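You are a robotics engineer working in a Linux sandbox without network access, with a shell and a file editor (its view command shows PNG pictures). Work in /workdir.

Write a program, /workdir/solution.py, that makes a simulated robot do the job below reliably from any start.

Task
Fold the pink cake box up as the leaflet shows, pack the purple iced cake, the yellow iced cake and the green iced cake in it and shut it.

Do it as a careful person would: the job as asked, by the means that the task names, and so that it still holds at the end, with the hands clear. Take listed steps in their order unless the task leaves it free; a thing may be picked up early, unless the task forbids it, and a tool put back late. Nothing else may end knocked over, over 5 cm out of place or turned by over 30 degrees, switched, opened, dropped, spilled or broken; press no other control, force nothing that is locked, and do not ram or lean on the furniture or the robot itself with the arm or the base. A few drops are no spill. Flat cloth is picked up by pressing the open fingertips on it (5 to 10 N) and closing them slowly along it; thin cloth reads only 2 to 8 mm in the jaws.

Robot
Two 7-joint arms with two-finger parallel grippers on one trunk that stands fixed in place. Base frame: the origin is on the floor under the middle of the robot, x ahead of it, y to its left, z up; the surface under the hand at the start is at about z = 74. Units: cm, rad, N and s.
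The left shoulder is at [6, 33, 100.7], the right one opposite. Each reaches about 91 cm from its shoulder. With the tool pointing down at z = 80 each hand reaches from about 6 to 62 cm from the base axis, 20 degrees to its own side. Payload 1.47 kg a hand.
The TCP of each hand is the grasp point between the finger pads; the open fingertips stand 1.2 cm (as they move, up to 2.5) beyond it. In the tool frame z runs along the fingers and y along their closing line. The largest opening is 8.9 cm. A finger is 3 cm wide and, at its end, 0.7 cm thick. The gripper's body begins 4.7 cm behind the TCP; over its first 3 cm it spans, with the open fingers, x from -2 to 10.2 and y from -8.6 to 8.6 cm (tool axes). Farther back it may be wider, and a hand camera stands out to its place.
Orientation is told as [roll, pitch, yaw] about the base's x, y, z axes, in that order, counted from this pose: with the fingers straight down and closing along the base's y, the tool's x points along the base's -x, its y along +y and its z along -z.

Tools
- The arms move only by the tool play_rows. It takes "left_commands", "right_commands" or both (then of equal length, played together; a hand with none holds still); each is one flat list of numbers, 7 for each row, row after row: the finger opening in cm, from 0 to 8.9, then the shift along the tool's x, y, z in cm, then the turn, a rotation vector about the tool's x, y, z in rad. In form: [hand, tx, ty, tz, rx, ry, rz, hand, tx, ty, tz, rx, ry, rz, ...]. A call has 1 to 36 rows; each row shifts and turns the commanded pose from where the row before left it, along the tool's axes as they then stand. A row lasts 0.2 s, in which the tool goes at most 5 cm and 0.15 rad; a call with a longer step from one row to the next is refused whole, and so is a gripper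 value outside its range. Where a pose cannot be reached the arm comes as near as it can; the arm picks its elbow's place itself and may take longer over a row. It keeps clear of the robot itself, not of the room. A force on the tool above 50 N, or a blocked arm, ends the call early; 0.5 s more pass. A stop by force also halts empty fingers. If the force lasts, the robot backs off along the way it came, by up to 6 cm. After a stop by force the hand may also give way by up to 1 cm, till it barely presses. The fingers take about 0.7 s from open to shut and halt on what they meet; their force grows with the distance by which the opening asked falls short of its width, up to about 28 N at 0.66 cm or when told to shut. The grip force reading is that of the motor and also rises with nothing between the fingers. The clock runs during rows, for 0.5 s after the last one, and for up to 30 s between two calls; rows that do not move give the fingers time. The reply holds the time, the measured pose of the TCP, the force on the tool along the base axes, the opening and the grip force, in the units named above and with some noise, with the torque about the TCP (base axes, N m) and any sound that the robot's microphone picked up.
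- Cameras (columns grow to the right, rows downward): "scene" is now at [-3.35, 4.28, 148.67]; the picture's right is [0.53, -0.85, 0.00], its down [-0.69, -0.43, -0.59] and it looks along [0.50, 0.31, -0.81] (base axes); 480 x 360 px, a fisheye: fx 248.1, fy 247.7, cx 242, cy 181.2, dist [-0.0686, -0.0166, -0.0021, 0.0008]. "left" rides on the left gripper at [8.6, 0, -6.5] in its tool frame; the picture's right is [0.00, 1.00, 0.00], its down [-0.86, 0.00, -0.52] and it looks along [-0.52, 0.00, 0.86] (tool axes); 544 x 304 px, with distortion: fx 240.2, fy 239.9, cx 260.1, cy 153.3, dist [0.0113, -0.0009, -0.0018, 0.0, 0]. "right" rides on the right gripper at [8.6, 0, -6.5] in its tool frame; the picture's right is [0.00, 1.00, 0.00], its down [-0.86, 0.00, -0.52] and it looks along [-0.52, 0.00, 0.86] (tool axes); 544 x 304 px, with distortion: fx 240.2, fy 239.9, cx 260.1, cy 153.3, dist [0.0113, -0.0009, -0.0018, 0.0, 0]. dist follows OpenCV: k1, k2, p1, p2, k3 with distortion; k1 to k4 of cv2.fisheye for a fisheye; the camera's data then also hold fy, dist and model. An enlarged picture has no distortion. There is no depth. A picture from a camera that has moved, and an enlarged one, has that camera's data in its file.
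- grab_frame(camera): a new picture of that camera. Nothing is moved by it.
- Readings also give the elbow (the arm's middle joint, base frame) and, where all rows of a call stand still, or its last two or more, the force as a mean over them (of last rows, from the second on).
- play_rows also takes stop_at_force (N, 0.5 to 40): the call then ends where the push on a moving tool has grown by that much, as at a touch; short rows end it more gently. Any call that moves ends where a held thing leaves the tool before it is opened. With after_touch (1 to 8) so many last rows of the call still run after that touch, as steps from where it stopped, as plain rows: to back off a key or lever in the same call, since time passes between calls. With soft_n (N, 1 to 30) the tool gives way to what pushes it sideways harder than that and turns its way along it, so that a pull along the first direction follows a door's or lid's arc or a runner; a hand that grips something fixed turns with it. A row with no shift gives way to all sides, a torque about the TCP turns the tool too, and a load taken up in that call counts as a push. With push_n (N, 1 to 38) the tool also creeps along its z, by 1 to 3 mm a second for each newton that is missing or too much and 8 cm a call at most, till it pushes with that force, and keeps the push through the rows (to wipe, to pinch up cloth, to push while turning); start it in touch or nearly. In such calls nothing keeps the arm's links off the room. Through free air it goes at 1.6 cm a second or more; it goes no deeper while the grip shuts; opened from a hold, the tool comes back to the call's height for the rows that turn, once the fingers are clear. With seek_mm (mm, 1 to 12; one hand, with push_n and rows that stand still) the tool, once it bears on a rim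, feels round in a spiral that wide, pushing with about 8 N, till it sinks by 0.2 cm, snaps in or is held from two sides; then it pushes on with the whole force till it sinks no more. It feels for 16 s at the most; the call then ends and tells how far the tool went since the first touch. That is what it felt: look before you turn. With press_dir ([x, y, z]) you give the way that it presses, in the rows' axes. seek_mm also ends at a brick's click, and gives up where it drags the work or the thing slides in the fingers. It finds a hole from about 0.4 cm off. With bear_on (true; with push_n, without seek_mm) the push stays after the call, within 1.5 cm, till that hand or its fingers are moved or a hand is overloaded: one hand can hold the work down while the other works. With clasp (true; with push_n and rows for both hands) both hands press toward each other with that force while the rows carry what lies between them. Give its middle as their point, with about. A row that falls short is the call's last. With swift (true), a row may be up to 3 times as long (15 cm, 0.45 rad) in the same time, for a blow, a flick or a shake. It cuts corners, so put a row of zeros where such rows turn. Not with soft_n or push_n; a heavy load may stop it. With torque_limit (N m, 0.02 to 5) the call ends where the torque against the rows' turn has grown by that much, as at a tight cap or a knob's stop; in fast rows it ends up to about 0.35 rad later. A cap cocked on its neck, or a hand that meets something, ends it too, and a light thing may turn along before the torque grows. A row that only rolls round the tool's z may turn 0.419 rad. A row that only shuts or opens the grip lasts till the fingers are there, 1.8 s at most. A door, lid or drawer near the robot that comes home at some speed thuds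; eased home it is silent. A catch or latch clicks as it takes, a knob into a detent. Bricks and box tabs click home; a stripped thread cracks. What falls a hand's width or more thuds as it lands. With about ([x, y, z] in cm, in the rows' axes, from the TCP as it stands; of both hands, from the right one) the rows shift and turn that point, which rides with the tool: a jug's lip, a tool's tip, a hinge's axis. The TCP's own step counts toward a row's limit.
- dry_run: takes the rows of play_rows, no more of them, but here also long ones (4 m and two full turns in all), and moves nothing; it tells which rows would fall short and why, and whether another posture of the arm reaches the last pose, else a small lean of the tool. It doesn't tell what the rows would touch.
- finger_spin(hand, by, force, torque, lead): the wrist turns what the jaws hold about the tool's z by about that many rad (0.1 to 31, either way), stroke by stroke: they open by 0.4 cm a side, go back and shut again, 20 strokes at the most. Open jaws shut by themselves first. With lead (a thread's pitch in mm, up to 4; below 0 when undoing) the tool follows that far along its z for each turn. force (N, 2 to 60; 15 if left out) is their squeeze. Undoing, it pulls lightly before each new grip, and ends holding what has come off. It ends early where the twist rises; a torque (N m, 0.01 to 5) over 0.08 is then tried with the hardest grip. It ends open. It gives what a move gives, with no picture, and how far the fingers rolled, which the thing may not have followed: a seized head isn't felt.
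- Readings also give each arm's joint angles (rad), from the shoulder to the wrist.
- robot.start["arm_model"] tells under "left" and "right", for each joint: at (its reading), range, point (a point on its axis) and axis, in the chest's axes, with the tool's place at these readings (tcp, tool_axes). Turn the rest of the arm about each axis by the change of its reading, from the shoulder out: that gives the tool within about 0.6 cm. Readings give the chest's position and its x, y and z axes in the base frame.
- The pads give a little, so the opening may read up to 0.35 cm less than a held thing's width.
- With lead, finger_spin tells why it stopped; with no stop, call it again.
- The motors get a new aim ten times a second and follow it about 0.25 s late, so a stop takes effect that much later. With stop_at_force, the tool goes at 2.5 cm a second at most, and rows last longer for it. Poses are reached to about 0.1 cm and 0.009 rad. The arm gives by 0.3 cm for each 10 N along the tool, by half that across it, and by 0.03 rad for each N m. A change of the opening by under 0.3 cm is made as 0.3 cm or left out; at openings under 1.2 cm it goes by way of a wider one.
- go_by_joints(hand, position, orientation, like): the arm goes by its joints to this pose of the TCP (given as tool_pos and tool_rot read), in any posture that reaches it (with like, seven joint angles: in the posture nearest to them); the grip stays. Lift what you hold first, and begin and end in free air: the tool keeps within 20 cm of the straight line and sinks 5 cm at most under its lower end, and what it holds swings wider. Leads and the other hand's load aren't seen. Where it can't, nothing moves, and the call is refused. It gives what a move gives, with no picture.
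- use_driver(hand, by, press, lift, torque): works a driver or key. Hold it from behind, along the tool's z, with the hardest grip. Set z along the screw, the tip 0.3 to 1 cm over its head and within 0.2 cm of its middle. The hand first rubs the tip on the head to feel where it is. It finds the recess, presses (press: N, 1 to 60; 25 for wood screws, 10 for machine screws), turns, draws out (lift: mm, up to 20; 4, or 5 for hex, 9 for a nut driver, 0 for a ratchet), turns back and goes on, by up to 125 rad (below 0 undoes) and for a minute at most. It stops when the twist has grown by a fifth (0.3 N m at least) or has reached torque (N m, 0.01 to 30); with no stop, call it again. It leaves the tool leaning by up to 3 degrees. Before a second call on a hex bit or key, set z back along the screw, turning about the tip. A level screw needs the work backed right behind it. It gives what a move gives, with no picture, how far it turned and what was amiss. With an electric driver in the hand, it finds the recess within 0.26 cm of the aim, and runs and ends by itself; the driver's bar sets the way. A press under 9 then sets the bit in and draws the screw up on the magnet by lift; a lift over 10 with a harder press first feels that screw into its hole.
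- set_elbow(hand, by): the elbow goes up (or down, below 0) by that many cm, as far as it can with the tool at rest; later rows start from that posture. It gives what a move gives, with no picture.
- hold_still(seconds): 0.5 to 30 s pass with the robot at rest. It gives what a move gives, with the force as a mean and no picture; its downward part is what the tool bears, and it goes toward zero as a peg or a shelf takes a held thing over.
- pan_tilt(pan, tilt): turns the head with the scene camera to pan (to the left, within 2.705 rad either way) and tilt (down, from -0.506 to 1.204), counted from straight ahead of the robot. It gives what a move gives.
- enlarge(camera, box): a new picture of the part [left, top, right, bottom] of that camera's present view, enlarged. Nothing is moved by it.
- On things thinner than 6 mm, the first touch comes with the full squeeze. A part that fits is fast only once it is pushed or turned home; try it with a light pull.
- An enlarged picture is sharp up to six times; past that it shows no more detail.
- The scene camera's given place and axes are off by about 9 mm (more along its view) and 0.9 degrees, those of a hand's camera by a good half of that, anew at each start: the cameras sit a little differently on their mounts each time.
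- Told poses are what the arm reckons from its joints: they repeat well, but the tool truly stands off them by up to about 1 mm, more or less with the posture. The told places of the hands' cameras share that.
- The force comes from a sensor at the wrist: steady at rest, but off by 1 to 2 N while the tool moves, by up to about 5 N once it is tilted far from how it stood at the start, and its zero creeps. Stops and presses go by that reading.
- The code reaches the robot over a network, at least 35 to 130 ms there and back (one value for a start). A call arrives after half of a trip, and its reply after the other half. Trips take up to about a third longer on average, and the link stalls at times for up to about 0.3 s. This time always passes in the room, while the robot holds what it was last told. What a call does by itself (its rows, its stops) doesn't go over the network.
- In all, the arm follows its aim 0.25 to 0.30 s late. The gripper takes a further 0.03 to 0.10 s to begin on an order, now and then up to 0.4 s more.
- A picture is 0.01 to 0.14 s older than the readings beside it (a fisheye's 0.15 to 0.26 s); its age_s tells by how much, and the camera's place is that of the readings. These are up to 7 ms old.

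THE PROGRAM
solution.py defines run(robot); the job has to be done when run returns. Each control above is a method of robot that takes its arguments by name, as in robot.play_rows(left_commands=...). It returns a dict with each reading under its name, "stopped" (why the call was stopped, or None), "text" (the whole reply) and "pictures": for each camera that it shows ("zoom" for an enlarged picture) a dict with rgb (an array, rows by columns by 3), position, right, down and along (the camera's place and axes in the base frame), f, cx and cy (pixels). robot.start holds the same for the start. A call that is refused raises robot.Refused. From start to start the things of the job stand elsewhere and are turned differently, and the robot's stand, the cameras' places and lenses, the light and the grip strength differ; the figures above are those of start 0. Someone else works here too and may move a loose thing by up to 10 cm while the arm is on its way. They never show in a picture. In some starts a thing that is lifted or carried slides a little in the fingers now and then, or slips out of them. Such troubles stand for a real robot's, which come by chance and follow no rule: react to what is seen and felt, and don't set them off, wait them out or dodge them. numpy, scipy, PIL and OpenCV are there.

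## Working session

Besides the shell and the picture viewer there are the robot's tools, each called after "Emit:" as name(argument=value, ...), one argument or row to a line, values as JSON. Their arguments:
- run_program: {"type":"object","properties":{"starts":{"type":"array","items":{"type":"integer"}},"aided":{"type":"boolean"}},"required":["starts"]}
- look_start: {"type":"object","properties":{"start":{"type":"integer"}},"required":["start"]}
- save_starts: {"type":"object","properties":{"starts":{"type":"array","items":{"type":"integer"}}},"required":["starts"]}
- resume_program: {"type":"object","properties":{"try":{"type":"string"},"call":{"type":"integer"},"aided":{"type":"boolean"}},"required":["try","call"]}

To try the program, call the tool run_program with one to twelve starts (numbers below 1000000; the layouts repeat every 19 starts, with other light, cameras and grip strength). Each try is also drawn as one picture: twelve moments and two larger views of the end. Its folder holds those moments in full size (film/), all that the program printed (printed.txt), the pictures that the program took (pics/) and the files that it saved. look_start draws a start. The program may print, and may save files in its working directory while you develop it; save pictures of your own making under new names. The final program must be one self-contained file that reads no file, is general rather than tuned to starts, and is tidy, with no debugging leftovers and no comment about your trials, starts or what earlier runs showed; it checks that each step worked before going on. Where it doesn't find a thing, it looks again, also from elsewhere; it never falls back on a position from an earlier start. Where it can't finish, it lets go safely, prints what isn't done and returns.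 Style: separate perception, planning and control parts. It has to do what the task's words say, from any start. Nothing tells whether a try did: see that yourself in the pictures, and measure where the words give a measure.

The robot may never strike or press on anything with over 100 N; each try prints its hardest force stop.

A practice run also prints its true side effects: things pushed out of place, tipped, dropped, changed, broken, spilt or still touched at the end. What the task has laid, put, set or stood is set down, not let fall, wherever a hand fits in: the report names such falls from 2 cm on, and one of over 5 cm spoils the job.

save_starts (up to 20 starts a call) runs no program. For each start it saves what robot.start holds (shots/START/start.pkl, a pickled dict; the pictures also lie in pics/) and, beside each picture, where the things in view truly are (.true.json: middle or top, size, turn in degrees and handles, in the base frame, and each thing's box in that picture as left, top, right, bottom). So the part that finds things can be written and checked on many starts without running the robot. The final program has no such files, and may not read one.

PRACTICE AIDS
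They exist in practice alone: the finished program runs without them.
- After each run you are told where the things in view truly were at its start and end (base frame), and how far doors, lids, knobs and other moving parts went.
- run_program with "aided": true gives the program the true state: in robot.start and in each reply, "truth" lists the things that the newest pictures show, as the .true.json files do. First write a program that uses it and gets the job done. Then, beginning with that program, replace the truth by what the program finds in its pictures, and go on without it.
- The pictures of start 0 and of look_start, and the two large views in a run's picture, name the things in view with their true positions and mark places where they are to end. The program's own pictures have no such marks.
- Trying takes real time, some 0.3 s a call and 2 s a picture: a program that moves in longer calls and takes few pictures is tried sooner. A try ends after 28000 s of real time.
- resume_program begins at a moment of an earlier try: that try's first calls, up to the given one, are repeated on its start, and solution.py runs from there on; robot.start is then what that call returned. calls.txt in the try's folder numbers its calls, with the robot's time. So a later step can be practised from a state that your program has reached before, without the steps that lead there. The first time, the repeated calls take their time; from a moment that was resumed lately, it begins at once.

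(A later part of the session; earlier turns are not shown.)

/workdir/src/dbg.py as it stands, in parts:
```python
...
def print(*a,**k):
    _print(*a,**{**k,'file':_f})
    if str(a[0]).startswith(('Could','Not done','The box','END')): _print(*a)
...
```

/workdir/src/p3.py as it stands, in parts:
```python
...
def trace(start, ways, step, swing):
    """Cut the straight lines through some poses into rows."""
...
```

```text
truly, parts that move: pink cake box right front ear turns from 90 (shut) to 0 (open) degrees: -0 at the start, -69.8 to 146.2 on the way, 89.6 at the end; pink cake box right side turns from 90 (shut) to 0 (open) degrees: 0 at the start, -0.1 to 157.9 on the way, 90.7 at the end; pink cake box front wall turns from 90 (shut) to 0 (open) degrees: -0 at the start, -0 to 90.7 on the way, 89.4 at the end; pink cake box wall top turns from 90 (shut) to 0 (open) degrees: -0 at the start, -0.1 to 98.8 on the way, 80.9 at the end; pink cake box left front ear turns from 90 (shut) to 0 (open) degrees: -0 at the start, -68.7 to 149.5 on the way, 89.6 at the end; pink cake box inner wall turns from 90 (shut) to 0 (open) degrees: 0 at the start, 0 to 109.5 on the way, 98 at the end; pink cake box left side turns from 90 (shut) to 0 (open) degrees: 0 at the start, 0 to 157.5 on the way, 90.9 at the end; pink cake box right back ear turns from 90 (shut) to 0 (open) degrees: 0 at the start, -69.8 to 144.7 on the way, 89.4 at the end
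The box is folded, packed and shut.
END [655 1076s] real 1170

start 18: the program ran to its end; ended at 1103 s after 703 calls; force stops 0; side effects: none; picture: runs/085_start18/film.png
truly, at the start (base frame, cm): pink cake box middle [47.5, 12.4, 74.1], turned -70.0 degrees; purple iced cake middle [45.3, 31.1, 75.2], turned -51.0 degrees; pink cake box inside top [47.7, 12.4, 74.3], turned -70.0 degrees; yellow iced cake middle [38.7, 41.2, 75.2], turned -82.0 degrees; green iced cake middle [50.7, -7.1, 75.2], turned -174.0 degrees; pink cake box left back ear middle [52.0, 25.5, 74.1], turned to 0.0 degrees (shut 90.0, open 0.0); pink cake box left side middle [43.8, 22.5, 74.1], turned to 0.0 degrees (shut 90.0, open 0.0); pink cake box left lid wing middle [60.5, 27.6, 74.1], turned to 0.0 degrees (shut 90.0, open 0.0); pink cake box right front ear middle [42.8, -0.9, 74.1], turned to -0.0 degrees (shut 90.0, open 0.0); pink cake box left front ear middle [35.3, 19.4, 74.1], turned to -0.0 degrees (shut 90.0, open 0.0); pink cake box right side middle [51.3, 2.2, 74.1], turned to 0.0 degrees (shut 90.0, open 0.0); pink cake box front wall middle [39.2, 9.3, 74.1], turned to -0.0 degrees (shut 90.0, open 0.0); pink cake box wall top middle [36.9, 8.5, 74.1], turned to -0.0 degrees (shut 90.0, open 0.0); pink cake box inner wall middle [34.6, 7.6, 74.1], turned to 0.0 degrees (shut 90.0, open 0.0); pink cake box right back ear middle [59.5, 5.3, 74.1], turned to 0.0 degrees (shut 90.0, open 0.0); pink cake box back wall middle [55.8, 15.4, 74.1], turned to -0.0 degrees (shut 90.0, open 0.0)
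truly, at the end (base frame, cm): pink cake box middle [47.8, 3.0, 74.1], turned -2.0 degrees; purple iced cake middle [42.7, 3.6, 75.5], turned -92.0 degrees; pink cake box inside top [47.8, 3.2, 74.3], turned -2.0 degrees; yellow iced cake middle [47.6, 3.5, 75.5], turned -89.0 degrees; napkin middle [53.1, -34.4, 75.9], its own corners [[51.6, -37.1, 74.0], [42.6, -32.7, 74.1], [51.8, -25.9, 74.6], [65.9, -41.5, 74.1]], 24% lying open; pink cake box wall top middle [47.5, -3.4, 78.5], turned to 81.6 degrees (shut 90.0, open 0.0); pink cake box front wall middle [47.5, -3.7, 76.3], turned to 89.4 degrees (shut 90.0, open 0.0); pink cake box inner wall middle [47.6, -3.0, 76.4], turned to 97.3 degrees (shut 90.0, open 0.0); pink cake box lid flap middle [47.6, -2.5, 76.8], turned to 86.8 degrees (shut 90.0, open 0.0); pink cake box right front ear middle [53.5, -3.6, 76.3], turned to 89.6 degrees (shut 90.0, open 0.0); pink cake box back wall middle [48.0, 9.8, 76.3], turned to 87.0 degrees (shut 90.0, open 0.0); pink cake box left back ear middle [41.9, 9.6, 76.2], turned to 89.4 degrees (shut 90.0, open 0.0); pink cake box right back ear middle [54.2, 9.1, 76.3], turned to 89.4 degrees (shut 90.0, open 0.0); pink cake box lid middle [47.8, 3.7, 78.5], turned to 92.6 degrees (shut 90.0, open 0.0); pink cake box left lid wing middle [39.6, 3.7, 76.9], turned to 91.1 degrees (shut 90.0, open 0.0); pink cake box left side middle [39.2, 3.3, 76.3], turned to 90.9 degrees (shut 90.0, open 0.0)
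truly, parts that move: pink cake box left back ear turns from 90 (shut) to 0 (open) degrees: 0 at the start, -72.1 to 144.8 on the way, 89.4 at the end; pink cake box left side turns from 90 (shut) to 0 (open) degrees: 0 at the start, 0 to 158.6 on the way, 90.9 at the end; pink cake box left lid wing turns from 90 (shut) to 0 (open) degrees: 0 at the start, 0 to 153.7 on the way, 91.1 at the end; pink cake box right front ear turns from 90 (shut) to 0 (open) degrees: -0 at the start, -69.7 to 145.4 on the way, 89.6 at the end; pink cake box left front ear turns from 90 (shut) to 0 (open) degrees: -0 at the start, -72.1 to 150.9 on the way, 89.6 at the end; pink cake box right side turns from 90 (shut) to 0 (open) degrees: 0 at the start, -0.1 to 157.9 on the way, 90.8 at the end; pink cake box front wall turns from 90 (shut) to 0 (open) degrees: -0 at the start, -0 to 90.7 on the way, 89.4 at the end; pink cake box wall top turns from 90 (shut) to 0 (open) degrees: -0 at the start, -0.1 to 98.7 on the way, 81.6 at the end
The box is folded, packed and shut.
END [703 1103s] real 1213
```

```bash
cd /workdir && for s in 1016 9 28 15 34 53 7 5 10 12 13 18; do echo "== $s"; grep -h "GRASP\|DOWN\|STOP\|ELBOW\|SHORT" runs/085_start$s/dbg.txt | awk '/GRASP/{g=$0; if ($NF<13) {print; p=1} else p=0; next} /DOWN/{if(p)print; next} {print}' | cut -c1-150; done
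```

```text
== 1016
    SHORT [253 366s] left [-1.05  0.17 -1.93] 0.045 [0.281, 0.623, 0.037, 1.829, 0.841, 1.114, -0.281]
    SHORT [317 489s] right [-0.2  -0.43 -1.87] 0.03 [0.572, 0.517, -0.093, 2.498, -0.623, -0.698, -1.415]
    SHORT [405 660s] right [-0.06  0.1  -1.09] 0.009 [0.824, 0.244, -0.192, 2.054, 0.072, 0.845, 0.642]
    SHORT [407 665s] left [-0.68  0.26 -1.66] 0.026 [0.342, 0.339, 0.056, 2.269, 1.192, 0.654, -0.679]
    SHORT [446 737s] right [-0.91 -0.46 -2.72] 0.044 [0.649, 0.777, 0.113, 1.651, 1.227, 0.581, -0.251]
    SHORT [474 779s] right [-0.29 -0.82 -2.47] 0.039 [0.84, 0.663, 0.096, 1.817, 1.822, 0.251, -0.775]
    SHORT [511 848s] right [-0.13 -0.77 -2.4 ] 0.037 [0.883, 0.663, 0.042, 1.815, 1.824, 0.276, -0.752]
    SHORT [540 889s] right [-0.62 -0.36 -2.19] 0.028 [0.682, 0.604, 0.108, 1.909, 1.442, 0.414, -0.485]
    SHORT [576 946s] right [-0.55 -0.25 -2.17] 0.026 [0.668, 0.607, 0.122, 1.904, 1.428, 0.414, -0.478]
    GRASP [609 1012s] purple 121 36 False room 2.9 towall 7.1
    DOWN [615 1018s] True [ 0.71 -0.05  1.1 ] [ 0.03  0.62  0.    1.81 -0.57  1.15  2.5 ] fore 15.7
    GRASP [635 1039s] purple 32 0 True room 2.3 towall 11.9
    DOWN [641 1044s] True [ 0.01 -0.2   0.8 ] [-0.14  0.38  0.02  2.2  -0.01  0.56  0.44] fore 11.8
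    STOP [677 1088s] stopped in row 5 (left hand): the held thing left the tool; the commanded pose is now the measured one
== 9
    STOP [57 79s] stopped in row 5 (left hand): the held thing left the tool; the commanded pose is now the measured one
    STOP [122 154s] stopped in row 15 (right hand): the force on the tool passed its limit at 50 N (the readings are from after the stop); the command
    SHORT [258 362s] left [-0.92  0.19 -2.02] 0.04 [0.29, 0.621, 0.031, 1.833, 0.845, 1.11, -0.288]
    SHORT [321 480s] right [-0.2  -0.48 -1.9 ] 0.035 [0.569, 0.518, -0.087, 2.503, -0.614, -0.705, -1.421]
    SHORT [401 634s] right [-0.17 -0.09 -1.27] 0.007 [0.829, 0.246, -0.201, 2.058, 0.066, 0.845, 0.634]
    SHORT [403 637s] left [-0.61  0.34 -1.8 ] 0.025 [0.347, 0.342, 0.058, 2.269, 1.203, 0.649, -0.689]
    SHORT [442 709s] right [-0.94 -0.42 -2.62] 0.044 [0.644, 0.777, 0.119, 1.651, 1.215, 0.586, -0.248]
    SHORT [479 774s] right [-0.16 -0.64 -2.3 ] 0.037 [0.894, 0.656, 0.028, 1.824, 1.822, 0.288, -0.752]
    SHORT [516 829s] right [-0.67 -0.29 -2.21] 0.03 [0.7, 0.606, 0.089, 1.906, 1.447, 0.426, -0.489]
    GRASP [553 895s] purple 120 36 False room 2.9 towall 7.1
    DOWN [559 900s] True [0.53 1.14 0.2 ] [ 0.01  0.62  0.02  1.82 -0.59  1.15  2.5 ] fore 15.7
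    GRASP [579 921s] purple 32 0 True room 2.3 towall 12.0
    DOWN [585 927s] True [0.38 0.33 0.2 ] [-0.14  0.39  0.03  2.2  -0.02  0.56  0.46] fore 12.0
    STOP [593 937s] stopped (left hand): the held thing left the tool; the commanded pose is now the measured one
== 28
    SHORT [252 366s] left [-0.99  0.29 -1.9 ] 0.039 [0.291, 0.611, 0.03, 1.85, 0.862, 1.096, -0.281]
    SHORT [315 489s] right [-0.16 -0.35 -1.76] 0.033 [0.548, 0.524, -0.091, 2.484, -0.677, -0.702, -1.398]
    SHORT [401 659s] right [-0.06 -0.04 -1.34] 0.009 [0.812, 0.251, -0.188, 2.054, 0.07, 0.84, 0.604]
    SHORT [403 663s] left [-0.58  0.29 -1.67] 0.028 [0.346, 0.33, 0.059, 2.283, 1.21, 0.639, -0.67]
    SHORT [441 735s] right [-0.92 -0.5  -2.5 ] 0.041 [0.644, 0.771, 0.119, 1.655, 1.211, 0.602, -0.26]
    SHORT [478 802s] right [-0.19 -0.74 -2.13] 0.034 [0.838, 0.649, 0.093, 1.834, 1.792, 0.274, -0.77]
    SHORT [515 860s] right [-0.59 -0.2  -2.13] 0.026 [0.691, 0.599, 0.087, 1.911, 1.422, 0.45, -0.492]
    GRASP [548 925s] purple 121 36 False room 2.8 towall 7.1
    DOWN [554 930s] True [0.8  0.03 0.2 ] [ 0.02  0.63  0.01  1.81 -0.58  1.15  2.5 ] fore 15.7
    GRASP [574 951s] purple 32 0 True room 2.3 towall 12.0
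    DOWN [580 957s] True [0.4  0.01 0.2 ] [-0.1   0.38 -0.01  2.21  0.    0.55  0.45] fore 12.1
== 15
    SHORT [237 377s] left [-1.03  0.11 -2.06] 0.043 [0.257, 0.719, 0.033, 1.667, 0.789, 1.183, -0.255]
    SHORT [300 504s] right [-0.11 -0.44 -1.89] 0.034 [0.571, 0.564, -0.127, 2.389, -0.689, -0.665, -1.326]
    STOP [374 652s] stopped in row 1 (right hand): the held thing left the tool; the commanded pose is now the measured one
    SHORT [386 678s] right [-0.16  0.18 -1.7 ] 0.009 [0.852, 0.344, -0.26, 1.939, 0.12, 0.878, 0.597]
    SHORT [388 683s] left [-0.75  0.3  -1.74] 0.025 [0.281, 0.415, 0.079, 2.152, 1.093, 0.693, -0.634]
    SHORT [427 759s] right [-1.   -0.49 -2.85] 0.045 [0.62, 0.852, 0.11, 1.531, 1.152, 0.609, -0.176]
    SHORT [464 829s] right [-0.15 -0.82 -2.55] 0.037 [0.761, 0.728, 0.143, 1.728, 1.677, 0.237, -0.672]
    SHORT [501 888s] right [-0.66 -0.18 -2.37] 0.032 [0.635, 0.67, 0.117, 1.81, 1.337, 0.426, -0.4]
    GRASP [534 955s] purple -50 -12 True room 2.6 towall 10.1
    DOWN [540 961s] True [-0.01  0.1   0.1 ] [-0.1   0.42  0.01  2.11 -0.26  0.74 -0.76] fore 12.8
    GRASP [560 982s] purple -50 0 True room 2.2 towall 11.8
    DOWN [566 988s] True [ 0.11 -0.09  0.  ] [-0.12  0.34  0.    2.27 -0.01  0.53 -0.99] fore 11.8
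    GRASP [595 1032s] yellow 116 36 False room 3.0 towall 7.3
    DOWN [601 1038s] True [ 0.01 -0.1   0.  ] [ 0.06  0.35 -0.03  2.27 -0.67  0.97  2.57] fore 16.2
    GRASP [621 1061s] yellow 23 0 True room 2.4 towall 11.8
    DOWN [627 1068s] True [ 0.03 -0.3   0.  ] [-0.08  0.16 -0.06  2.56  0.01  0.43  0.24] fore 11.9
    STOP [628 1070s] stopped in row 5 (left hand): the held thing left the tool; the commanded pose is now the measured one
    STOP [664 1116s] stopped in row 5 (right hand): the held thing left the tool; the commanded pose is now the measured one
== 34
    SHORT [226 359s] left [-0.97  0.24 -1.95] 0.044 [0.265, 0.714, 0.03, 1.676, 0.798, 1.18, -0.251]
    SHORT [289 483s] right [-0.26 -0.35 -1.96] 0.034 [0.576, 0.567, -0.148, 2.386, -0.724, -0.675, -1.304]
    SHORT [371 647s] right [-0.   -0.02 -1.22] 0.003 [0.843, 0.326, -0.253, 1.95, 0.106, 0.878, 0.607]
    SHORT [373 651s] left [-0.7   0.31 -1.74] 0.025 [0.278, 0.412, 0.091, 2.162, 1.103, 0.677, -0.635]
    SHORT [413 729s] right [-0.93 -0.31 -2.68] 0.042 [0.621, 0.838, 0.106, 1.545, 1.157, 0.611, -0.182]
    SHORT [451 798s] right [-0.07 -0.71 -2.35] 0.034 [0.768, 0.71, 0.129, 1.747, 1.691, 0.248, -0.684]
    SHORT [488 856s] right [-0.6  -0.24 -2.2 ] 0.029 [0.642, 0.658, 0.108, 1.824, 1.346, 0.433, -0.408]
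    GRASP [521 923s] purple -49 -12 True room 2.7 towall 10.2
    DOWN [527 928s] True [-0.21  0.08  0.4 ] [-0.1   0.43  0.01  2.11 -0.26  0.75 -0.74] fore 12.9
    STOP [528 931s] stopped in row 5 (left hand): the held thing left the tool; the commanded pose is now the measured one
    GRASP [548 951s] purple -50 0 True room 2.2 towall 11.8
    DOWN [554 957s] True [-0.09 -0.11  0.  ] [-0.12  0.35  0.    2.27 -0.01  0.53 -0.99] fore 11.9
    GRASP [583 998s] yellow 117 36 False room 2.9 towall 7.2
    DOWN [589 1004s] True [0.15 0.61 1.2 ] [ 0.06  0.35 -0.03  2.27 -0.67  0.96  2.58] fore 16.1
    GRASP [609 1026s] yellow 23 0 True room 2.4 towall 11.8
    DOWN [615 1032s] True [-0.24 -0.72  0.4 ] [-0.08  0.15 -0.06  2.56  0.02  0.42  0.26] fore 11.9
== 53
    SHORT [226 346s] left [-0.9   0.28 -2.01] 0.043 [0.258, 0.707, 0.038, 1.689, 0.803, 1.162, -0.25]
    SHORT [289 468s] right [-0.27 -0.38 -1.99] 0.033 [0.527, 0.567, -0.108, 2.375, -0.752, -0.66, -1.314]
    STOP [363 611s] stopped in row 5 (right hand): the held thing left the tool; the commanded pose is now the measured one
    STOP [365 614s] stopped in row 7 (right hand): the held thing left the tool; the commanded pose is now the measured one
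    SHORT [373 632s] right [-0.1   0.11 -1.77] 0.008 [0.848, 0.344, -0.26, 1.948, 0.122, 0.864, 0.569]
    SHORT [375 636s] left [-0.64  0.3  -1.79] 0.021 [0.293, 0.408, 0.072, 2.169, 1.121, 0.679, -0.641]
    SHORT [414 710s] right [-0.98 -0.46 -2.68] 0.043 [0.623, 0.85, 0.101, 1.524, 1.134, 0.637, -0.18]
    SHORT [451 776s] right [-0.15 -0.67 -2.33] 0.032 [0.759, 0.716, 0.14, 1.742, 1.641, 0.258, -0.658]
    SHORT [489 834s] right [-0.76 -0.3  -2.39] 0.035 [0.637, 0.67, 0.108, 1.808, 1.314, 0.452, -0.4]
    GRASP [522 898s] purple -50 -12 True room 2.6 towall 10.0
    DOWN [528 904s] True [-0.38 -0.52  0.4 ] [-0.07  0.43 -0.02  2.11 -0.24  0.74 -0.77] fore 12.6
    GRASP [548 923s] purple -49 0 True room 2.1 towall 11.7
    DOWN [554 929s] True [-0.48 -0.42  0.2 ] [-0.14  0.35  0.02  2.26 -0.02  0.53 -0.96] fore 11.8
    STOP [555 931s] stopped in row 5 (left hand): the held thing left the tool; the commanded pose is now the measured one
    GRASP [584 971s] yellow 117 36 False room 3.0 towall 7.3
    DOWN [590 977s] True [-0.46 -0.82  0.4 ] [ 0.07  0.35 -0.04  2.27 -0.66  0.97  2.57] fore 16.1
    GRASP [610 998s] yellow 24 0 True room 2.3 towall 11.7
    DOWN [616 1004s] True [-0.18 -0.51 -0.1 ] [-0.07  0.16 -0.07  2.56  0.02  0.42  0.26] fore 11.8
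    STOP [662 1060s] stopped in row 5 (right hand): the held thing left the tool; the commanded pose is now the measured one
== 7
    SHORT [240 346s] left [-0.85  0.23 -1.89] 0.04 [0.182, 0.675, 0.024, 1.733, 0.761, 1.208, -0.316]
    SHORT [303 464s] right [-0.23 -0.45 -2.06] 0.033 [0.737, 0.611, -0.199, 2.288, -0.661, -0.625, -1.223]
    SHORT [386 620s] right [-0.07  0.1  -1.31] 0.005 [0.974, 0.431, -0.326, 1.81, 0.169, 0.927, 0.639]
    SHORT [388 624s] left [-0.67  0.25 -1.72] 0.024 [0.201, 0.375, 0.045, 2.21, 1.066, 0.745, -0.705]
    SHORT [427 696s] right [-0.93 -0.42 -2.81] 0.043 [0.679, 0.944, 0.122, 1.377, 1.075, 0.59, -0.052]
    SHORT [464 761s] right [-0.11 -0.76 -2.5 ] 0.036 [0.785, 0.827, 0.206, 1.588, 1.471, 0.161, -0.461]
    SHORT [501 815s] right [-0.66 -0.44 -2.54] 0.032 [0.675, 0.757, 0.157, 1.684, 1.241, 0.382, -0.274]
    STOP [548 894s] stopped (left hand): the held thing left the tool; the commanded pose is now the measured one
    GRASP [602 953s] yellow 58 24 True room 1.8 towall 8.4
    DOWN [608 959s] True [ 0.16 -0.89  0.2 ] [-0.18  0.3  -0.11  2.4  -1.11  0.27  1.78] fore 12.2
    GRASP [628 978s] yellow 57 0 True room 2.6 towall 12.0
    DOWN [634 984s] True [ 0.45 -0.67  0.2 ] [-0.21  0.35 -0.01  2.27  0.01  0.53  0.77] fore 11.9
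== 5
    SHORT [247 369s] left [-0.86  0.29 -1.89] 0.04 [0.176, 0.593, 0.051, 1.874, 0.801, 1.127, -0.325]
    SHORT [310 490s] right [-0.13 -0.38 -2.03] 0.034 [0.702, 0.581, -0.141, 2.36, -0.637, -0.651, -1.307]
    SHORT [391 644s] right [ 0.02  0.04 -1.49] 0.005 [0.986, 0.375, -0.311, 1.897, 0.15, 0.888, 0.628]
    SHORT [393 648s] left [-0.72  0.15 -1.58] 0.022 [0.227, 0.304, 0.061, 2.318, 1.154, 0.684, -0.721]
    SHORT [431 720s] right [-1.04 -0.5  -2.95] 0.044 [0.705, 0.89, 0.122, 1.471, 1.126, 0.581, -0.119]
    SHORT [468 785s] right [-0.14 -0.82 -2.71] 0.04 [0.836, 0.777, 0.169, 1.66, 1.62, 0.195, -0.597]
    SHORT [505 841s] right [-0.61 -0.34 -2.47] 0.032 [0.716, 0.71, 0.138, 1.754, 1.309, 0.394, -0.347]
    GRASP [538 905s] purple -63 -12 True room 1.7 towall 9.1
    DOWN [544 910s] True [ 0.51 -0.38  0.2 ] [-0.16  0.84  0.03  1.4  -0.26  0.98 -1.08] fore 12.1
    GRASP [564 929s] purple -65 0 True room 1.8 towall 11.3
    DOWN [570 934s] True [ 0.41 -0.19 -0.2 ] [-0.19  0.79  0.02  1.5  -0.02  0.85 -1.29] fore 11.2
== 10
    SHORT [226 346s] left [-1.09  0.3  -1.97] 0.043 [0.257, 0.62, 0.049, 1.847, 0.876, 1.066, -0.265]
    SHORT [290 467s] right [-0.18 -0.43 -1.9 ] 0.03 [0.48, 0.555, -0.079, 2.402, -0.838, -0.677, -1.335]
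    SHORT [370 624s] right [ 0.03 -0.   -1.29] 0.008 [0.834, 0.3, -0.232, 1.986, 0.098, 0.867, 0.515]
    SHORT [372 628s] left [-0.63  0.35 -1.75] 0.024 [0.234, 0.349, 0.182, 2.272, 1.223, 0.571, -0.648]
    SHORT [411 702s] right [-0.95 -0.57 -2.64] 0.043 [0.639, 0.801, 0.106, 1.604, 1.154, 0.66, -0.25]
    SHORT [448 770s] right [-0.15 -0.69 -2.3 ] 0.033 [0.791, 0.661, 0.117, 1.826, 1.674, 0.316, -0.731]
    SHORT [485 826s] right [-0.74 -0.39 -2.29] 0.027 [0.658, 0.625, 0.098, 1.876, 1.337, 0.494, -0.476]
    GRASP [553 934s] yellow -64 -12 True room 1.6 towall 8.7
    DOWN [559 940s] True [0.41 0.59 0.2 ] [-0.09  0.54 -0.01  1.93 -0.28  0.76 -0.99] fore 11.9
    GRASP [579 959s] yellow -64 0 True room 2.1 towall 11.7
    DOWN [585 965s] True [-0.19  0.3   0.1 ] [-0.12  0.48  0.01  2.05 -0.    0.61 -1.23] fore 11.8
== 12
    SHORT [274 408s] left [-0.78  0.03 -1.52] 0.035 [0.225, 0.435, 0.031, 2.121, 0.857, 1.072, -0.396]
    SHORT [337 532s] right [-0.11 -0.41 -1.81] 0.034 [0.78, 0.492, -0.04, 2.564, -0.316, -0.71, -1.506]
    STOP [411 674s] stopped in row 5 (right hand): the held thing left the tool; the commanded pose is now the measured one
    STOP [413 677s] stopped in row 7 (right hand): the held thing left the tool; the commanded pose is now the measured one
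    SHORT [422 696s] right [ 0.07  0.01 -1.2 ] 0.006 [1.19, 0.237, -0.415, 2.086, 0.131, 0.84, 0.733]
    SHORT [424 701s] left [-0.6   0.14 -1.37] 0.02 [0.269, 0.154, 0.065, 2.519, 1.239, 0.66, -0.794]
    SHORT [462 773s] right [-0.75 -0.55 -2.69] 0.044 [0.775, 0.768, 0.136, 1.67, 1.299, 0.485, -0.229]
    SHORT [499 840s] right [-0.08 -0.72 -2.27] 0.036 [1.03, 0.686, 0.051, 1.765, 1.957, 0.183, -0.782]
    SHORT [536 896s] right [-0.55 -0.41 -2.29] 0.029 [0.841, 0.604, 0.11, 1.909, 1.569, 0.326, -0.497]
    GRASP [569 960s] purple -53 0 True room 2.0 towall 9.1
    DOWN [572 963s] False [ 0.05 -1.1   0.5 ] [-0.45 -0.21 -0.03  2.88 -0.01  0.47 -1.39] fore 9.0
    GRASP [579 973s] purple 128 36 True room 0.6 towall 4.8
    DOWN [585 978s] True [-0.45 -0.92  0.5 ] [-0.29  0.28  0.09  2.39 -0.74  0.94  2.63] fore 12.4
    GRASP [605 1001s] purple -51 0 True room 1.9 towall 9.4
    DOWN [611 1007s] True [-0.26 -0.81  0.5 ] [-0.37  0.01 -0.03  2.76 -0.    0.38 -1.29] fore 9.4
== 13
    SHORT [204 311s] left [-0.92  0.11 -1.59] 0.037 [0.195, 0.506, 0.047, 2.007, 0.81, 1.11, -0.37]
    SHORT [267 434s] right [ 0.02 -0.47 -1.87] 0.038 [0.78, 0.518, -0.084, 2.499, -0.361, -0.681, -1.454]
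    SHORT [350 595s] right [ 0.02 -0.05 -1.79] 0.007 [1.126, 0.297, -0.394, 2.025, 0.157, 0.843, 0.703]
    SHORT [352 598s] left [-0.63  0.24 -1.5 ] 0.023 [0.215, 0.223, 0.086, 2.424, 1.162, 0.691, -0.764]
    SHORT [390 672s] right [-0.97 -0.46 -2.69] 0.041 [0.744, 0.815, 0.134, 1.595, 1.237, 0.503, -0.178]
    SHORT [427 740s] right [-0.18 -0.71 -2.48] 0.039 [0.941, 0.731, 0.112, 1.707, 1.838, 0.166, -0.71]
    SHORT [464 796s] right [-0.62 -0.45 -2.35] 0.032 [0.78, 0.649, 0.138, 1.845, 1.464, 0.328, -0.426]
    GRASP [497 860s] purple -92 -12 True room 2.4 towall 7.9
    DOWN [503 866s] True [0.17 0.41 0.1 ] [-0.47 -0.07 -0.01  2.87 -0.67  0.29 -1.44] fore 11.3
    GRASP [523 886s] purple -92 0 True room 2.3 towall 9.6
    DOWN [529 892s] True [0.17 0.41 0.4 ] [-0.45 -0.07  0.01  2.85  0.    0.36 -2.04] fore 9.5
    STOP [544 915s] stopped in row 3 (left hand): the held thing left the tool; the commanded pose is now the measured one
    GRASP [559 932s] yellow 10 0 True room 2.1 towall 10.9
    DOWN [565 938s] True [0.09 0.21 0.2 ] [-0.22  0.22 -0.05  2.46  0.03  0.46 -0.13] fore 10.9
== 18
    STOP [83 108s] stopped in row 5 (right hand): the held thing left the tool; the commanded pose is now the measured one
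    SHORT [253 364s] left [-0.99  0.19 -1.84] 0.039 [0.291, 0.62, 0.017, 1.831, 0.86, 1.11, -0.279]
    SHORT [316 483s] right [-0.15 -0.37 -1.87] 0.032 [0.541, 0.531, -0.089, 2.456, -0.703, -0.684, -1.379]
    STOP [389 621s] stopped in row 4 (right hand): the held thing left the tool; the commanded pose is now the measured one
    SHORT [398 640s] right [-0.28  0.02 -1.91] 0.005 [0.836, 0.279, -0.209, 2.033, 0.075, 0.841, 0.604]
    SHORT [400 645s] left [-0.58  0.29 -1.66] 0.017 [0.33, 0.335, 0.068, 2.276, 1.211, 0.635, -0.681]
    SHORT [438 717s] right [-1.02 -0.5  -2.7 ] 0.045 [0.639, 0.791, 0.119, 1.627, 1.19, 0.614, -0.246]
    SHORT [475 782s] right [-0.08 -0.75 -2.42] 0.037 [0.817, 0.667, 0.106, 1.815, 1.758, 0.279, -0.754]
    SHORT [512 836s] right [-0.74 -0.34 -2.37] 0.035 [0.681, 0.621, 0.094, 1.883, 1.388, 0.456, -0.471]
    GRASP [580 941s] yellow -81 -12 False room 2.5 towall 9.4
    DOWN [586 947s] True [ 0.68  0.62 -0.4 ] [-0.17  0.03 -0.01  2.71 -0.49  0.45 -1.14] fore 12.8
    GRASP [606 967s] yellow 6 0 True room 2.1 towall 11.2
    DOWN [612 972s] True [0.28 0.61 0.1 ] [-0.18  0.03 -0.01  2.74  0.01  0.37 -0.1 ] fore 11.1
    STOP [613 974s] stopped in row 5 (left hand): the held thing left the tool; the commanded pose is now the measured one
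```

```bash
cd /workdir && grep -v "^       " runs/085_start9/dbg.txt | awk '/\[1[012][0-9] /' | cut -c1-170; echo; grep "^\[1[12][0-9] " runs/085_start9/trace.txt | cut -c1-210; sed -n '/def slide(self/,/cakes$/p' src/p5.py; sed -n '/^def work_frame/,/carrying the cakes/p' src/p3.py
```

```text
    fit [106 123s] lrs 0.97/413 at [46.42 19.87 73.95] -72.5 err [-0.08 -0.03] -0.5
    fit [116 132s] lrs 0.94/363 at [46.41 19.88 73.95] -72.5 err [-0.09 -0.02] -0.5
    STOP [122 154s] stopped in row 15 (right hand): the force on the tool passed its limit at 50 N (the readings are from after the stop); the commanded pose is now the m

[110 128s] r 3 [29.77 -9.78 17.97] d [ 0.02  0.04 -0.03] g 0.0 23.2 F [-0.23  0.28  0.2 ] |  | [ 0.5  -0.03 -0.01  2.14  0.    1.02  0.49] [9.91, -30.9, 130.12]
[117 136s] l 20 [-10.87   8.67   1.51] d [ 0.02 -0.04  0.01] g 0.0 22.8 F [-0.16  0.16  0.  ] |  | [-0.02  0.28  0.02  2.31 -0.01  0.56 -0.22] [19.0, 33.11, 127.5]
[118 139s] l 10 [-10.86   8.71   0.33] d [0.03 0.01 0.63] g 0.0 22.0 F [-0.17  0.47  0.4 ] |  | [-0.01  0.31  0.02  2.31 -0.01  0.53 -0.22] [19.78, 33.11, 126.98]
[119 143s] r 20 [10.85 -9.02  1.53] d [-0.06 -0.03  0.03] g 0.0 22.7 F [-0.32 -0.01  0.2 ] |  | [ 0.82  0.47  0.03  1.99 -0.01  0.68  1.09] [18.09, -19.7, 124.4]
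[120 146s] r 10 [10.84 -9.    0.28] d [-0.08 -0.02  0.58] g 0.0 22.2 F [-0.35  0.22  0.7 ] |  | [ 0.82  0.5   0.03  1.99 -0.02  0.65  1.09] [18.5, -19.3, 123.9]
[121 146s] l 1 [-10.86   8.71   0.32] d [0.03 0.01 0.29] g 0.0 22.0 F [-1.1  -2.17  6.3 ] |  | [-0.01  0.31  0.02  2.3  -0.02  0.53 -0.22] [19.91, 33.1, 126.99]
[121 146s] r 1 [10.84 -8.99  0.26] d [-0.08 -0.    0.28] g 0.0 22.0 F [-0.48 -1.53  5.2 ] |  | [ 0.82  0.5   0.03  2.   -0.01  0.65  1.09] [18.59, -19.3, 123.89]
[122 154s] l 15 [-1.67 -3.71  0.32] d [-0.66  0.68  0.29] g 0.0 21.4 F [-0.17 -1.2   2.9 ] |  | [ 0.27  0.14  0.06  2.56 -0.02  0.45  0.54] [14.81, 30.2, 129.0]
[122 154s] r 15 [ 25.68 -11.01  -0.01] d [-0.74 -0.15  0.01] g 0.0 23.0 F [-0.31 -0.32  2.3 ] |  | [ 0.52  0.31  0.06  2.31 -0.03  0.52  0.42] [17.89, -25.8, 127.0]
[123 156s] l 7 [-1.7  -3.51  4.36] d [-0.02  0.2   0.04] g 0.0 22.5 F [ 0.09  0.29 -0.2 ] |  | [ 0.27  0.02  0.06  2.54 -0.01  0.57  0.53] [11.49, 31.1, 129.89]
[124 157s] l 3 [-1.7  -3.51 14.29] d [-0.    0.03 -0.07] g 0.0 22.6 F [-0.23  0.28 -0.4 ] |  | [ 0.27 -0.2   0.06  2.44  0.02  0.9   0.51] [5.19, 32.9, 130.47]
[125 159s] r 7 [ 25.61 -10.96   4.04] d [-0.07  0.05  0.05] g 0.0 22.4 F [-0.1   0.03 -0.3 ] |  | [ 0.52  0.21  0.07  2.3  -0.02  0.63  0.41] [15.6, -27.08, 128.3]
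[126 160s] r 3 [ 25.61 -10.92  13.94] d [-0.02  0.04 -0.1 ] g 0.0 22.9 F [-0.23  0.28 -0.4 ] |  | [0.51 0.02 0.08 2.21 0.   0.91 0.4 ] [10.9, -29.79, 129.88]
    def slide(self, frames):
        """Press on the blank with a fingertip of each hand and take it through these frames."""
        spots = slide_spots(frames, self.rig.wall)
        paths = {hand: slide_poses(frames, spots[side], hand.arm.shoulder) for side, hand in self.rig.hands.items()}
        for hand, (first, *_) in paths.items():
            hand.jump(self.rig.local(first.tip + 10 * UP, first.rot, 0))
        self.locate(self.left, self.right)
        if self.box.frame.distance(frames[0]) > 1.5:
            return
        for hand, path in paths.items():
            hand.touch(self.rig.local(path[0].tip + 1.5 * UP), 1.8)
            height = hand.pose().tip[2] - 0.3
            paths[hand] = [self.rig.local(pose.tip + height * UP, pose.rot) for pose in path]
        self.rig.move({hand: path[:1] for hand, path in paths.items()})
        self.rig.move(paths, stop_at_force=34)
        self.rig.move({hand: [Pose(hand.pose().tip + 7 * UP)] for hand in paths})
        self.box.frame = frames[-1]

    # ---------------------------------------------------------------------------------------- cakes
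def work_frame(table, height):
    """Where the box is folded: in reach of both hands, with room for them all round."""
    y = min(table.left - 47, max(8, table.right + 28))
    x = max(table.front + 15, min(47, table.far - 28, 54 - 0.6 * y))
    return Frame(x, y, height)


def slide_path(start, goal, table):
    """The frames that the blank goes through: it shifts to the goal early, while it turns about its middle."""
    swing, first, last = wrap(goal.yaw - start.yaw), start.to_world(MIDDLE), goal.to_world(MIDDLE)
    frames = [start]
    for t in np.linspace(0, 1, int(max(abs(swing) / 3, norm(last - first) / 0.4)) + 3)[1:]:
        yaw = start.yaw + t * swing
        frame = Frame(*(first + min(1, 2.5 * t) * (last - first) - turn(UP, yaw) @ MIDDLE), yaw)
        frame.origin[0] -= max(0, frame.to_world(BLANK)[:, 0].max() + 2 - table.far)
        frames.append(frame)
    return frames


def first_stroke(frames):
    """As many of the frames as the hands can take the blank through before they step round or creep off it."""
    travel = np.cumsum([before.distance(after) for before, after in zip(frames, frames[1:])])
    return frames[:np.searchsorted(travel, travel[-1] / np.ceil(travel[-1] / 22)) + 2]


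def slide_spots(frames, wall):
    """Where on the blank the left and the right fingertip press to take it through these frames: on opposite
    outer panels, as nearly side by side as can be."""
    pairs = vec(((0, 25), (0, -13.7)), ((10.9, 8.7), (-10.9, -9)), ((-10.9, 8.7), (10.9, -9)), ((11.2, 0), (-11.2, 0)))
    pairs = np.pad(np.vstack([pairs, pairs[:, ::-1]]), ((0, 0), (0, 0), (0, 1)))

    def merit(pair):
        left, right = np.transpose([frame.to_world(pair)[:, 1] for frame in frames])
        return (left - right).min() / norm(pair[0] - pair[1]) - max(0, left.max() + 14 - wall)

    return dict(zip((LEFT, RIGHT), max(pairs, key=merit)))


def slide_poses(frames, spot, shoulder):
    """A fingertip's poses on that spot, in the world. It turns with the blank, and ends a little beyond the goal
    because it creeps on the card."""
    farthest = max(frames, key=lambda frame: norm(frame.to_world(spot) - shoulder))
    upright = Pose(farthest.to_world(spot), stance(farthest.yaw - frames[len(frames) // 2].yaw - 180), 0)
    rot = farthest.rot.T @ within_reach(upright, shoulder).rot
    spot = spot + np.clip(12 * rot[:, 2], -1, 1) * (1, 1, 0)
    poses = [Pose(frame.to_world(spot), frame.rot @ rot, 0) for frame in frames]
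    last_step = poses[-1].tip - poses[-2].tip
    return poses + [Pose(poses[-1].tip + 0.6 * last_step / (norm(last_step) + 1e-6), poses[-1].rot, 0)]


def out_of_the_way(points, frames, margin=0.0):
    """Which points lie clear of the sliding blank, and of the hands that fold it in its last frame."""
    x, y, _ = frames[-1].to_local(points).T
    clear = (y > 32.5 + margin) | ((y < -20 - margin) & (np.abs(x) > 7 + margin))
    bearings = np.transpose([level(bearing) for bearing in range(0, 360, 10)])
    for frame in frames:
        clear &= (frame.to_local(points) @ bearings - (BLANK @ bearings).max(0)).max(-1) > 3.8 + margin
    return clear


# --------------------------------------------------------------------------------- carrying the cakes
```

```bash
cd /workdir && grep -A14 "STOP \[593" runs/085_start9/dbg.txt | cut -c1-170; grep -B3 -A14 "STOP \[548" runs/085_start7/dbg.txt | cut -c1-170; sed -n '/def persist/,/def other/p;/def stand_clear/,/def close_up/p' src/p5.py
```

```text
    STOP [593 937s] stopped (left hand): the held thing left the tool; the commanded pose is now the measured one
Could not pack the purple cake: stopped (left hand): the held thing left the tool; the commanded pose is now the measured one
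    fit [604 949s] rs 0.97/286 at [46.77  2.55 73.95] -3.9 err [-0.13 -0.05] -0.9
    cake [609 953s] purple 1 [64.46 36.43] 81 0.11 err [-0.04  0.03] 2 0
    cake [612 956s] purple 1 [64.47 36.49] 80 0.11 err [-0.03  0.09] 1 0
    GRASP [612 956s] purple -10 12 True room 1.4 towall 13.8
    share [615 958s] purple 1 [ 0.03 -0.09  1.25] -101.0 0 [0.0, 0.0]
    share [618 961s] purple 1 [ 0.03 -0.09  1.25] -101.0 0 [0.0, 0.1]
    DOWN [618 961s] True [0.47 0.53 0.3 ] [-0.1   0.56  0.03  1.98  0.09  0.4  -0.33] fore 13.2
    share [624 968s] purple 1 [0.13 0.01 1.25] -101.0 0 [0.9, 0.0]
    share [629 972s] purple 1 [0.09 0.11 1.25] -101.0 0 [1.3, 0.0]
    share [634 977s] purple 1 [0.09 0.11 1.25] -101.0 0 [0.0, 0.1]
    cake [638 981s] purple 1 [61.71 36.73] 80 0.09 err [-0.09  0.03] 1 0
    GRASP [638 981s] purple -10 0 True room 2.4 towall 13.6
    share [641 983s] purple 1 [ 0.09 -0.03  1.25] -101.0 0 [0.1, 0.1]
    share [540 885s] purple 1 [0.05 0.17 1.23] 125.0 0 [0.0, 0.2]
    DOWN [540 885s] True [ 0.24 -0.58 -0.3 ] [-0.13  0.67 -0.01  1.71  0.01  0.77  0.47] fore 14.0
    share [546 891s] purple 1 [0.15 0.17 1.63] 125.0 0 [2.1, 0.1]
    STOP [548 894s] stopped (left hand): the held thing left the tool; the commanded pose is now the measured one
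    posture [548 894s] [-0.13  0.71  0.    1.53 -0.    0.9  -0.2 ] [-0.143, 0.707, 0.019, 1.532, -0.014, 0.904, 0.33]
Could not pack the purple cake: stopped (left hand): the held thing left the tool; the commanded pose is now the measured one
    fit [559 906s] rs 0.93/295 at [49.83  7.87 73.97] -4.2 err [-0.07  0.07] -0.2
    cake [564 911s] purple 1 [67.8  40.83] -63 0.1 err [-0.1  -0.07] 0 0
    cake [567 913s] purple 1 [67.81 40.79] -63 0.1 err [-0.09 -0.11] 0 0
    GRASP [567 913s] purple 27 0 True room 4.8 towall 14.4
    share [570 916s] purple 1 [0.09 0.11 1.23] 117.0 0 [0.1, 0.0]
    share [573 918s] purple 1 [0.09 0.11 1.23] 117.0 0 [0.1, 0.0]
    DOWN [573 918s] True [ 0.25 -0.68  0.  ] [-0.12  0.77 -0.01  1.54  0.01  0.83  0.33] fore 14.3
    share [579 924s] purple 1 [0.09 0.01 1.53] 117.0 0 [1.4, 0.1]
    share [586 935s] purple 1 [ 0.16 -0.03  1.53] 86.0 1 [1.0, 0.0]
    share [591 940s] purple 1 [ 0.16 -0.03  1.26] 86.0 0 [0.0, 0.1]
   = RS=91 LS=91 RFE=90 LFE=90 RBE=87 LBE=87 FW=89 WT=82 IW=98 BW=46 LID=7 LW=92 RW=94 FL=66
STEP 15 [592 944s] pack the yellow cake real 1042 cpu 34
    def persist(self, title, action, *arguments):
        for _ in range(self.ATTEMPTS):
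            try:
                action(*arguments)
                return True
            except Trouble as trouble:
                print(f'Could not {title}: {trouble}')
                self.stand_clear()
        return False

    # -------------------------------------------------------------------------------- hands at rest

    def other(self, hand):
    def stand_clear(self):
        """After trouble: let go of everything and draw both hands back."""
        first = self.other(self.rig.hands[self.hold.side]) if self.hold else self.left
        self.hold = None
        for hand in (first, self.other(first)):
            with suppress(Trouble):
                hand.withdraw()

    # ------------------------------------------------------------------------------------- looking

    def close_up(self):
```

```bash
cd /workdir && grep -v "^       " runs/085_start9/dbg.txt | awk '/\[1[2-9][0-9] /' | cut -c1-150 | head; ls runs/085_start9/pics/*.png | awk -F/ '{split($4,a,"_"); if (a[1]+0>=100 && a[1]+0<=175) printf "%s ", $4}'; echo; for d in runs/08[05]_start*; do python3 - "$d" <<'EOF'
import sys,re
d=sys.argv[1]; out=[]
for ln in open(d+'/trace.txt'):
    m=re.match(r'\[(\d+) (\d+)s\] ([lr]) (\d+) \[(.*?)\] d \[(.*?)\] g \S+ \S+ F \[(.*?)\]',ln)
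    if m: out.append((int(m[1]),m[3],int(m[4]),[float(x) for x in m[5].split()],[float(x) for x in m[6].split()],[float(x) for x in m[7].split()]))
s=''
for i in range(len(out)-3):
    a,b,c,e=out[i:i+4]
    if a[0]==b[0] and a[2]==1 and c[0]==e[0]==a[0]+1 and c[2]>3 and a[0]<330 and a[3][2]<0.6:
        s+=f' | n={c[2]} z {c[3][2]:.2f}/{e[3][2]:.2f} F {[round(x) for x in c[5]]} {[round(x) for x in e[5]]}'
print(d[5:],s)
EOF
done
```

```text
    STOP [122 154s] stopped in row 15 (right hand): the force on the tool passed its limit at 50 N (the readings are from after the stop); the command
    fit [133 166s] lrs 0.03/12 at [43.97 17.51 73.95] -74.1 err [-0.03  8.41] -21.1
    fit [133 166s] lrs 0.10/43 at [43.47 14.08 73.95] -67.1 err [-0.53  4.98] -14.1
    fit [133 166s] lrs 0.10/44 at [43.34 14.19 73.95] -67.5 err [-0.66  5.09] -14.5
    fit [135 166s] lrs 1.00/444 at [43.91  9.06 73.95] -52.7 err [-0.09 -0.04] 0.3
    fit [135 166s] lrs 1.00/444 at [43.91  9.06 73.95] -52.7 err [-0.09 -0.04] 0.3
    fit [143 173s] lrs 0.96/393 at [43.93  9.07 73.95] -52.7 err [-0.07 -0.03] 0.3
    fit [157 200s] lrs 0.98/410 at [43.88  3.68 73.95] -32.1 err [-0.02 -0.02] -0.1
    fit [157 200s] lrs 0.98/409 at [43.88  3.68 73.95] -32.1 err [-0.02 -0.02] -0.1
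    fit [165 207s] lrs 0.92/393 at [43.85  3.66 73.95] -32.0 err [-0.05 -0.04] -0.0
105_right.png 110_right.png 116_right.png 121_left.png 123_right.png 124_zoom.png 125_scene.png 132_left.png 134_right.png 135_zoom.png 153_left.png 155_right.png 156_zoom.png 157_scene.png 158_zoom.png 159_scene.png 163_left.png 165_right.png 166_zoom.png 
080_start193  | n=11 z 0.31/0.39 F [-4, -1, 10] [-2, -2, 8] | n=13 z 0.31/0.38 F [-1, 3, 7] [-2, -3, 9] | n=17 z 0.32/0.40 F [3, 2, 6] [-3, -2, 9] | n=7 z 0.30/0.42 F [3, 0, 5] [-3, 0, 8]
080_start194  | n=14 z 0.32/0.27 F [0, 3, 8] [-3, 2, 6] | n=17 z 0.32/0.26 F [3, 2, 7] [-4, -3, 10] | n=8 z 0.29/0.27 F [3, 1, 6] [-4, 0, 8]
080_start195  | n=12 z 0.30/0.28 F [-2, 1, 8] [-2, -3, 7] | n=16 z 0.31/0.26 F [-2, 3, 7] [-1, -4, 10] | n=19 z 0.31/0.28 F [2, 3, 6] [-3, -4, 11] | n=8 z 0.31/0.27 F [2, 0, 5] [-4, -1, 9]
080_start196  | n=13 z 0.32/0.31 F [-3, 1, 6] [-1, -3, 5] | n=16 z 0.31/0.30 F [-4, -1, 8] [4, 1, 7] | n=19 z 0.30/0.29 F [-3, 2, 8] [2, -4, 8] | n=13 z 0.31/0.30 F [-1, 3, 6] [-2, -3, 8] | n=15 z 0.29/0.27 F [3, 1, 6] [-4, -2, 10] | n=6 z 0.32/0.30 F [3, 0, 5] [-3, 0, 8]
080_start197  | n=13 z 0.34/0.33 F [-1, 3, 7] [-2, -3, 8] | n=19 z 0.34/0.34 F [2, 2, 6] [-3, -2, 9] | n=8 z 0.33/0.33 F [3, 1, 5] [-3, -1, 8]
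080_start198  | n=11 z 0.33/0.42 F [-3, 1, 8] [-3, 0, 5] | n=16 z 0.35/0.40 F [-2, 3, 7] [-1, -3, 9] | n=20 z 0.36/0.39 F [1, 2, 7] [-3, -4, 10] | n=8 z 0.35/0.42 F [2, 1, 6] [-3, 0, 8]
080_start199  | n=15 z 0.34/0.11 F [-2, 3, 8] [0, -1, 4] | n=10 z 0.31/0.38 F [-1, 4, 8] [-2, -3, 10] | n=13 z 0.33/0.41 F [3, 1, 6] [-3, -1, 9] | n=6 z 0.33/0.40 F [3, 0, 6] [-3, 0, 8]
080_start200  | n=13 z 0.31/0.32 F [3, 3, 9] [2, -1, 6] | n=11 z 0.32/0.30 F [1, 3, 7] [0, -2, 6] | n=14 z 0.31/0.30 F [-4, 3, 10] [2, -2, 6] | n=6 z 0.29/0.30 F [-4, 0, 9] [2, 0, 6]
080_start201  | n=11 z 0.31/0.26 F [-2, 2, 7] [-3, 0, 5] | n=15 z 0.30/0.25 F [-2, 3, 7] [-1, -4, 8] | n=20 z 0.31/0.26 F [2, 2, 6] [-3, -4, 10] | n=8 z 0.30/0.24 F [3, 0, 6] [-4, -1, 7]
080_start206  | n=13 z 0.32/0.37 F [-3, 0, 9] [-2, -3, 6] | n=17 z 0.34/0.30 F [-1, 3, 7] [0, -3, 7] | n=12 z 0.32/0.36 F [0, 3, 6] [-1, -3, 8] | n=14 z 0.32/0.38 F [3, 1, 6] [-3, -1, 8] | n=6 z 0.30/0.38 F [2, 1, 5] [-3, -1, 6]
080_start209  | n=12 z 0.32/0.38 F [-1, 3, 7] [-3, 1, 6] | n=17 z 0.31/0.36 F [3, 2, 7] [-3, -2, 9] | n=7 z 0.32/0.37 F [3, 1, 5] [-3, 0, 7]
080_start210  | n=17 z 0.27/0.27 F [3, 1, 8] [-1, -2, 6] | n=13 z 0.30/0.30 F [1, 4, 8] [0, -2, 6] | n=15 z 0.31/0.29 F [-3, 2, 9] [2, -2, 6] | n=6 z 0.28/0.29 F [-3, 0, 7] [2, -1, 5]
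085_start10  | n=13 z 0.29/0.31 F [4, 2, 8] [2, -1, 6] | n=11 z 0.26/0.32 F [1, 4, 8] [1, -3, 6] | n=14 z 0.28/0.32 F [-4, 1, 10] [3, -1, 6] | n=6 z 0.28/0.33 F [-3, 0, 8] [3, 0, 5]
085_start1016  | n=15 z 0.29/0.00 F [-2, 2, 8] [-1, 0, 2] | n=11 z 0.32/0.26 F [-1, 3, 8] [-2, -3, 9] | n=13 z 0.29/0.26 F [2, 2, 6] [-4, -2, 9] | n=6 z 0.31/0.27 F [2, 0, 5] [-4, 0, 7]
085_start12  | n=15 z 0.27/0.26 F [-4, 0, 9] [1, -3, 7] | n=19 z 0.27/0.24 F [-4, 1, 10] [1, -3, 9] | n=13 z 0.29/0.26 F [-1, 3, 7] [-2, -3, 9] | n=15 z 0.30/0.23 F [2, 1, 7] [-4, -1, 10] | n=7 z 0.29/0.25 F [2, 0, 6] [-4, 0, 9]
085_start13  | n=12 z 0.29/0.20 F [-1, 3, 8] [-4, 1, 6] | n=18 z 0.31/0.23 F [2, 2, 7] [-3, -3, 9] | n=8 z 0.29/0.21 F [3, 0, 6] [-3, 0, 7]
085_start15  | n=12 z 0.27/0.23 F [-1, 3, 7] [-3, 0, 6] | n=11 z 0.27/0.25 F [-1, 3, 7] [-4, 0, 6] | n=17 z 0.30/0.24 F [1, 2, 7] [-4, -3, 10] | n=8 z 0.29/0.23 F [2, 1, 5] [-4, 0, 8]
085_start18  | n=12 z 0.31/0.33 F [-2, 3, 8] [-4, 0, 8] | n=19 z 0.32/0.29 F [2, 2, 6] [-3, -3, 10] | n=8 z 0.30/0.31 F [3, 1, 5] [-4, 0, 9] | n=5 z 0.31/0.31 F [3, 0, 5] [-3, 1, 7]
085_start28  | n=15 z 0.32/-0.02 F [-3, 3, 9] [-1, -1, 4] | n=10 z 0.34/0.26 F [0, 3, 7] [-2, -4, 9] | n=13 z 0.33/0.25 F [3, 1, 6] [-3, -1, 7] | n=6 z 0.32/0.26 F [2, 0, 6] [-4, 0, 7]
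085_start34  | n=12 z 0.32/0.36 F [-1, 2, 7] [-3, 1, 6] | n=11 z 0.33/0.37 F [0, 3, 8] [-4, 0, 8] | n=17 z 0.32/0.35 F [3, 2, 6] [-4, -2, 9] | n=7 z 0.34/0.35 F [3, 1, 6] [-4, -1, 8]
085_start5  | n=12 z 0.34/0.35 F [-3, 1, 9] [-2, -2, 6] | n=16 z 0.33/0.35 F [-1, 3, 6] [0, -5, 10] | n=20 z 0.31/0.34 F [2, 2, 7] [-3, -4, 10] | n=8 z 0.30/0.35 F [3, 1, 6] [-4, -1, 8] | n=5 z 0.30/0.35 F [3, 1, 5] [-3, 0, 7]
085_start53  | n=12 z 0.36/0.43 F [-1, 2, 7] [-3, 1, 6] | n=11 z 0.34/0.42 F [-1, 2, 8] [-4, 0, 7] | n=17 z 0.34/0.39 F [2, 2, 6] [-3, -2, 9] | n=7 z 0.35/0.44 F [3, 0, 6] [-4, 0, 9]
085_start7  | n=13 z 0.29/0.28 F [0, 3, 6] [-3, -2, 8] | n=19 z 0.31/0.30 F [2, 2, 6] [-3, -2, 9] | n=8 z 0.29/0.30 F [2, 0, 6] [-4, -1, 8]
085_start9  | n=15 z 0.32/-0.01 F [0, -1, 3] [0, 0, 2] | n=10 z 0.32/0.24 F [-2, 3, 8] [-3, -2, 8] | n=14 z 0.33/0.26 F [2, 2, 6] [-4, -2, 9] | n=6 z 0.33/0.27 F [3, 0, 6] [-3, 0, 7]
```

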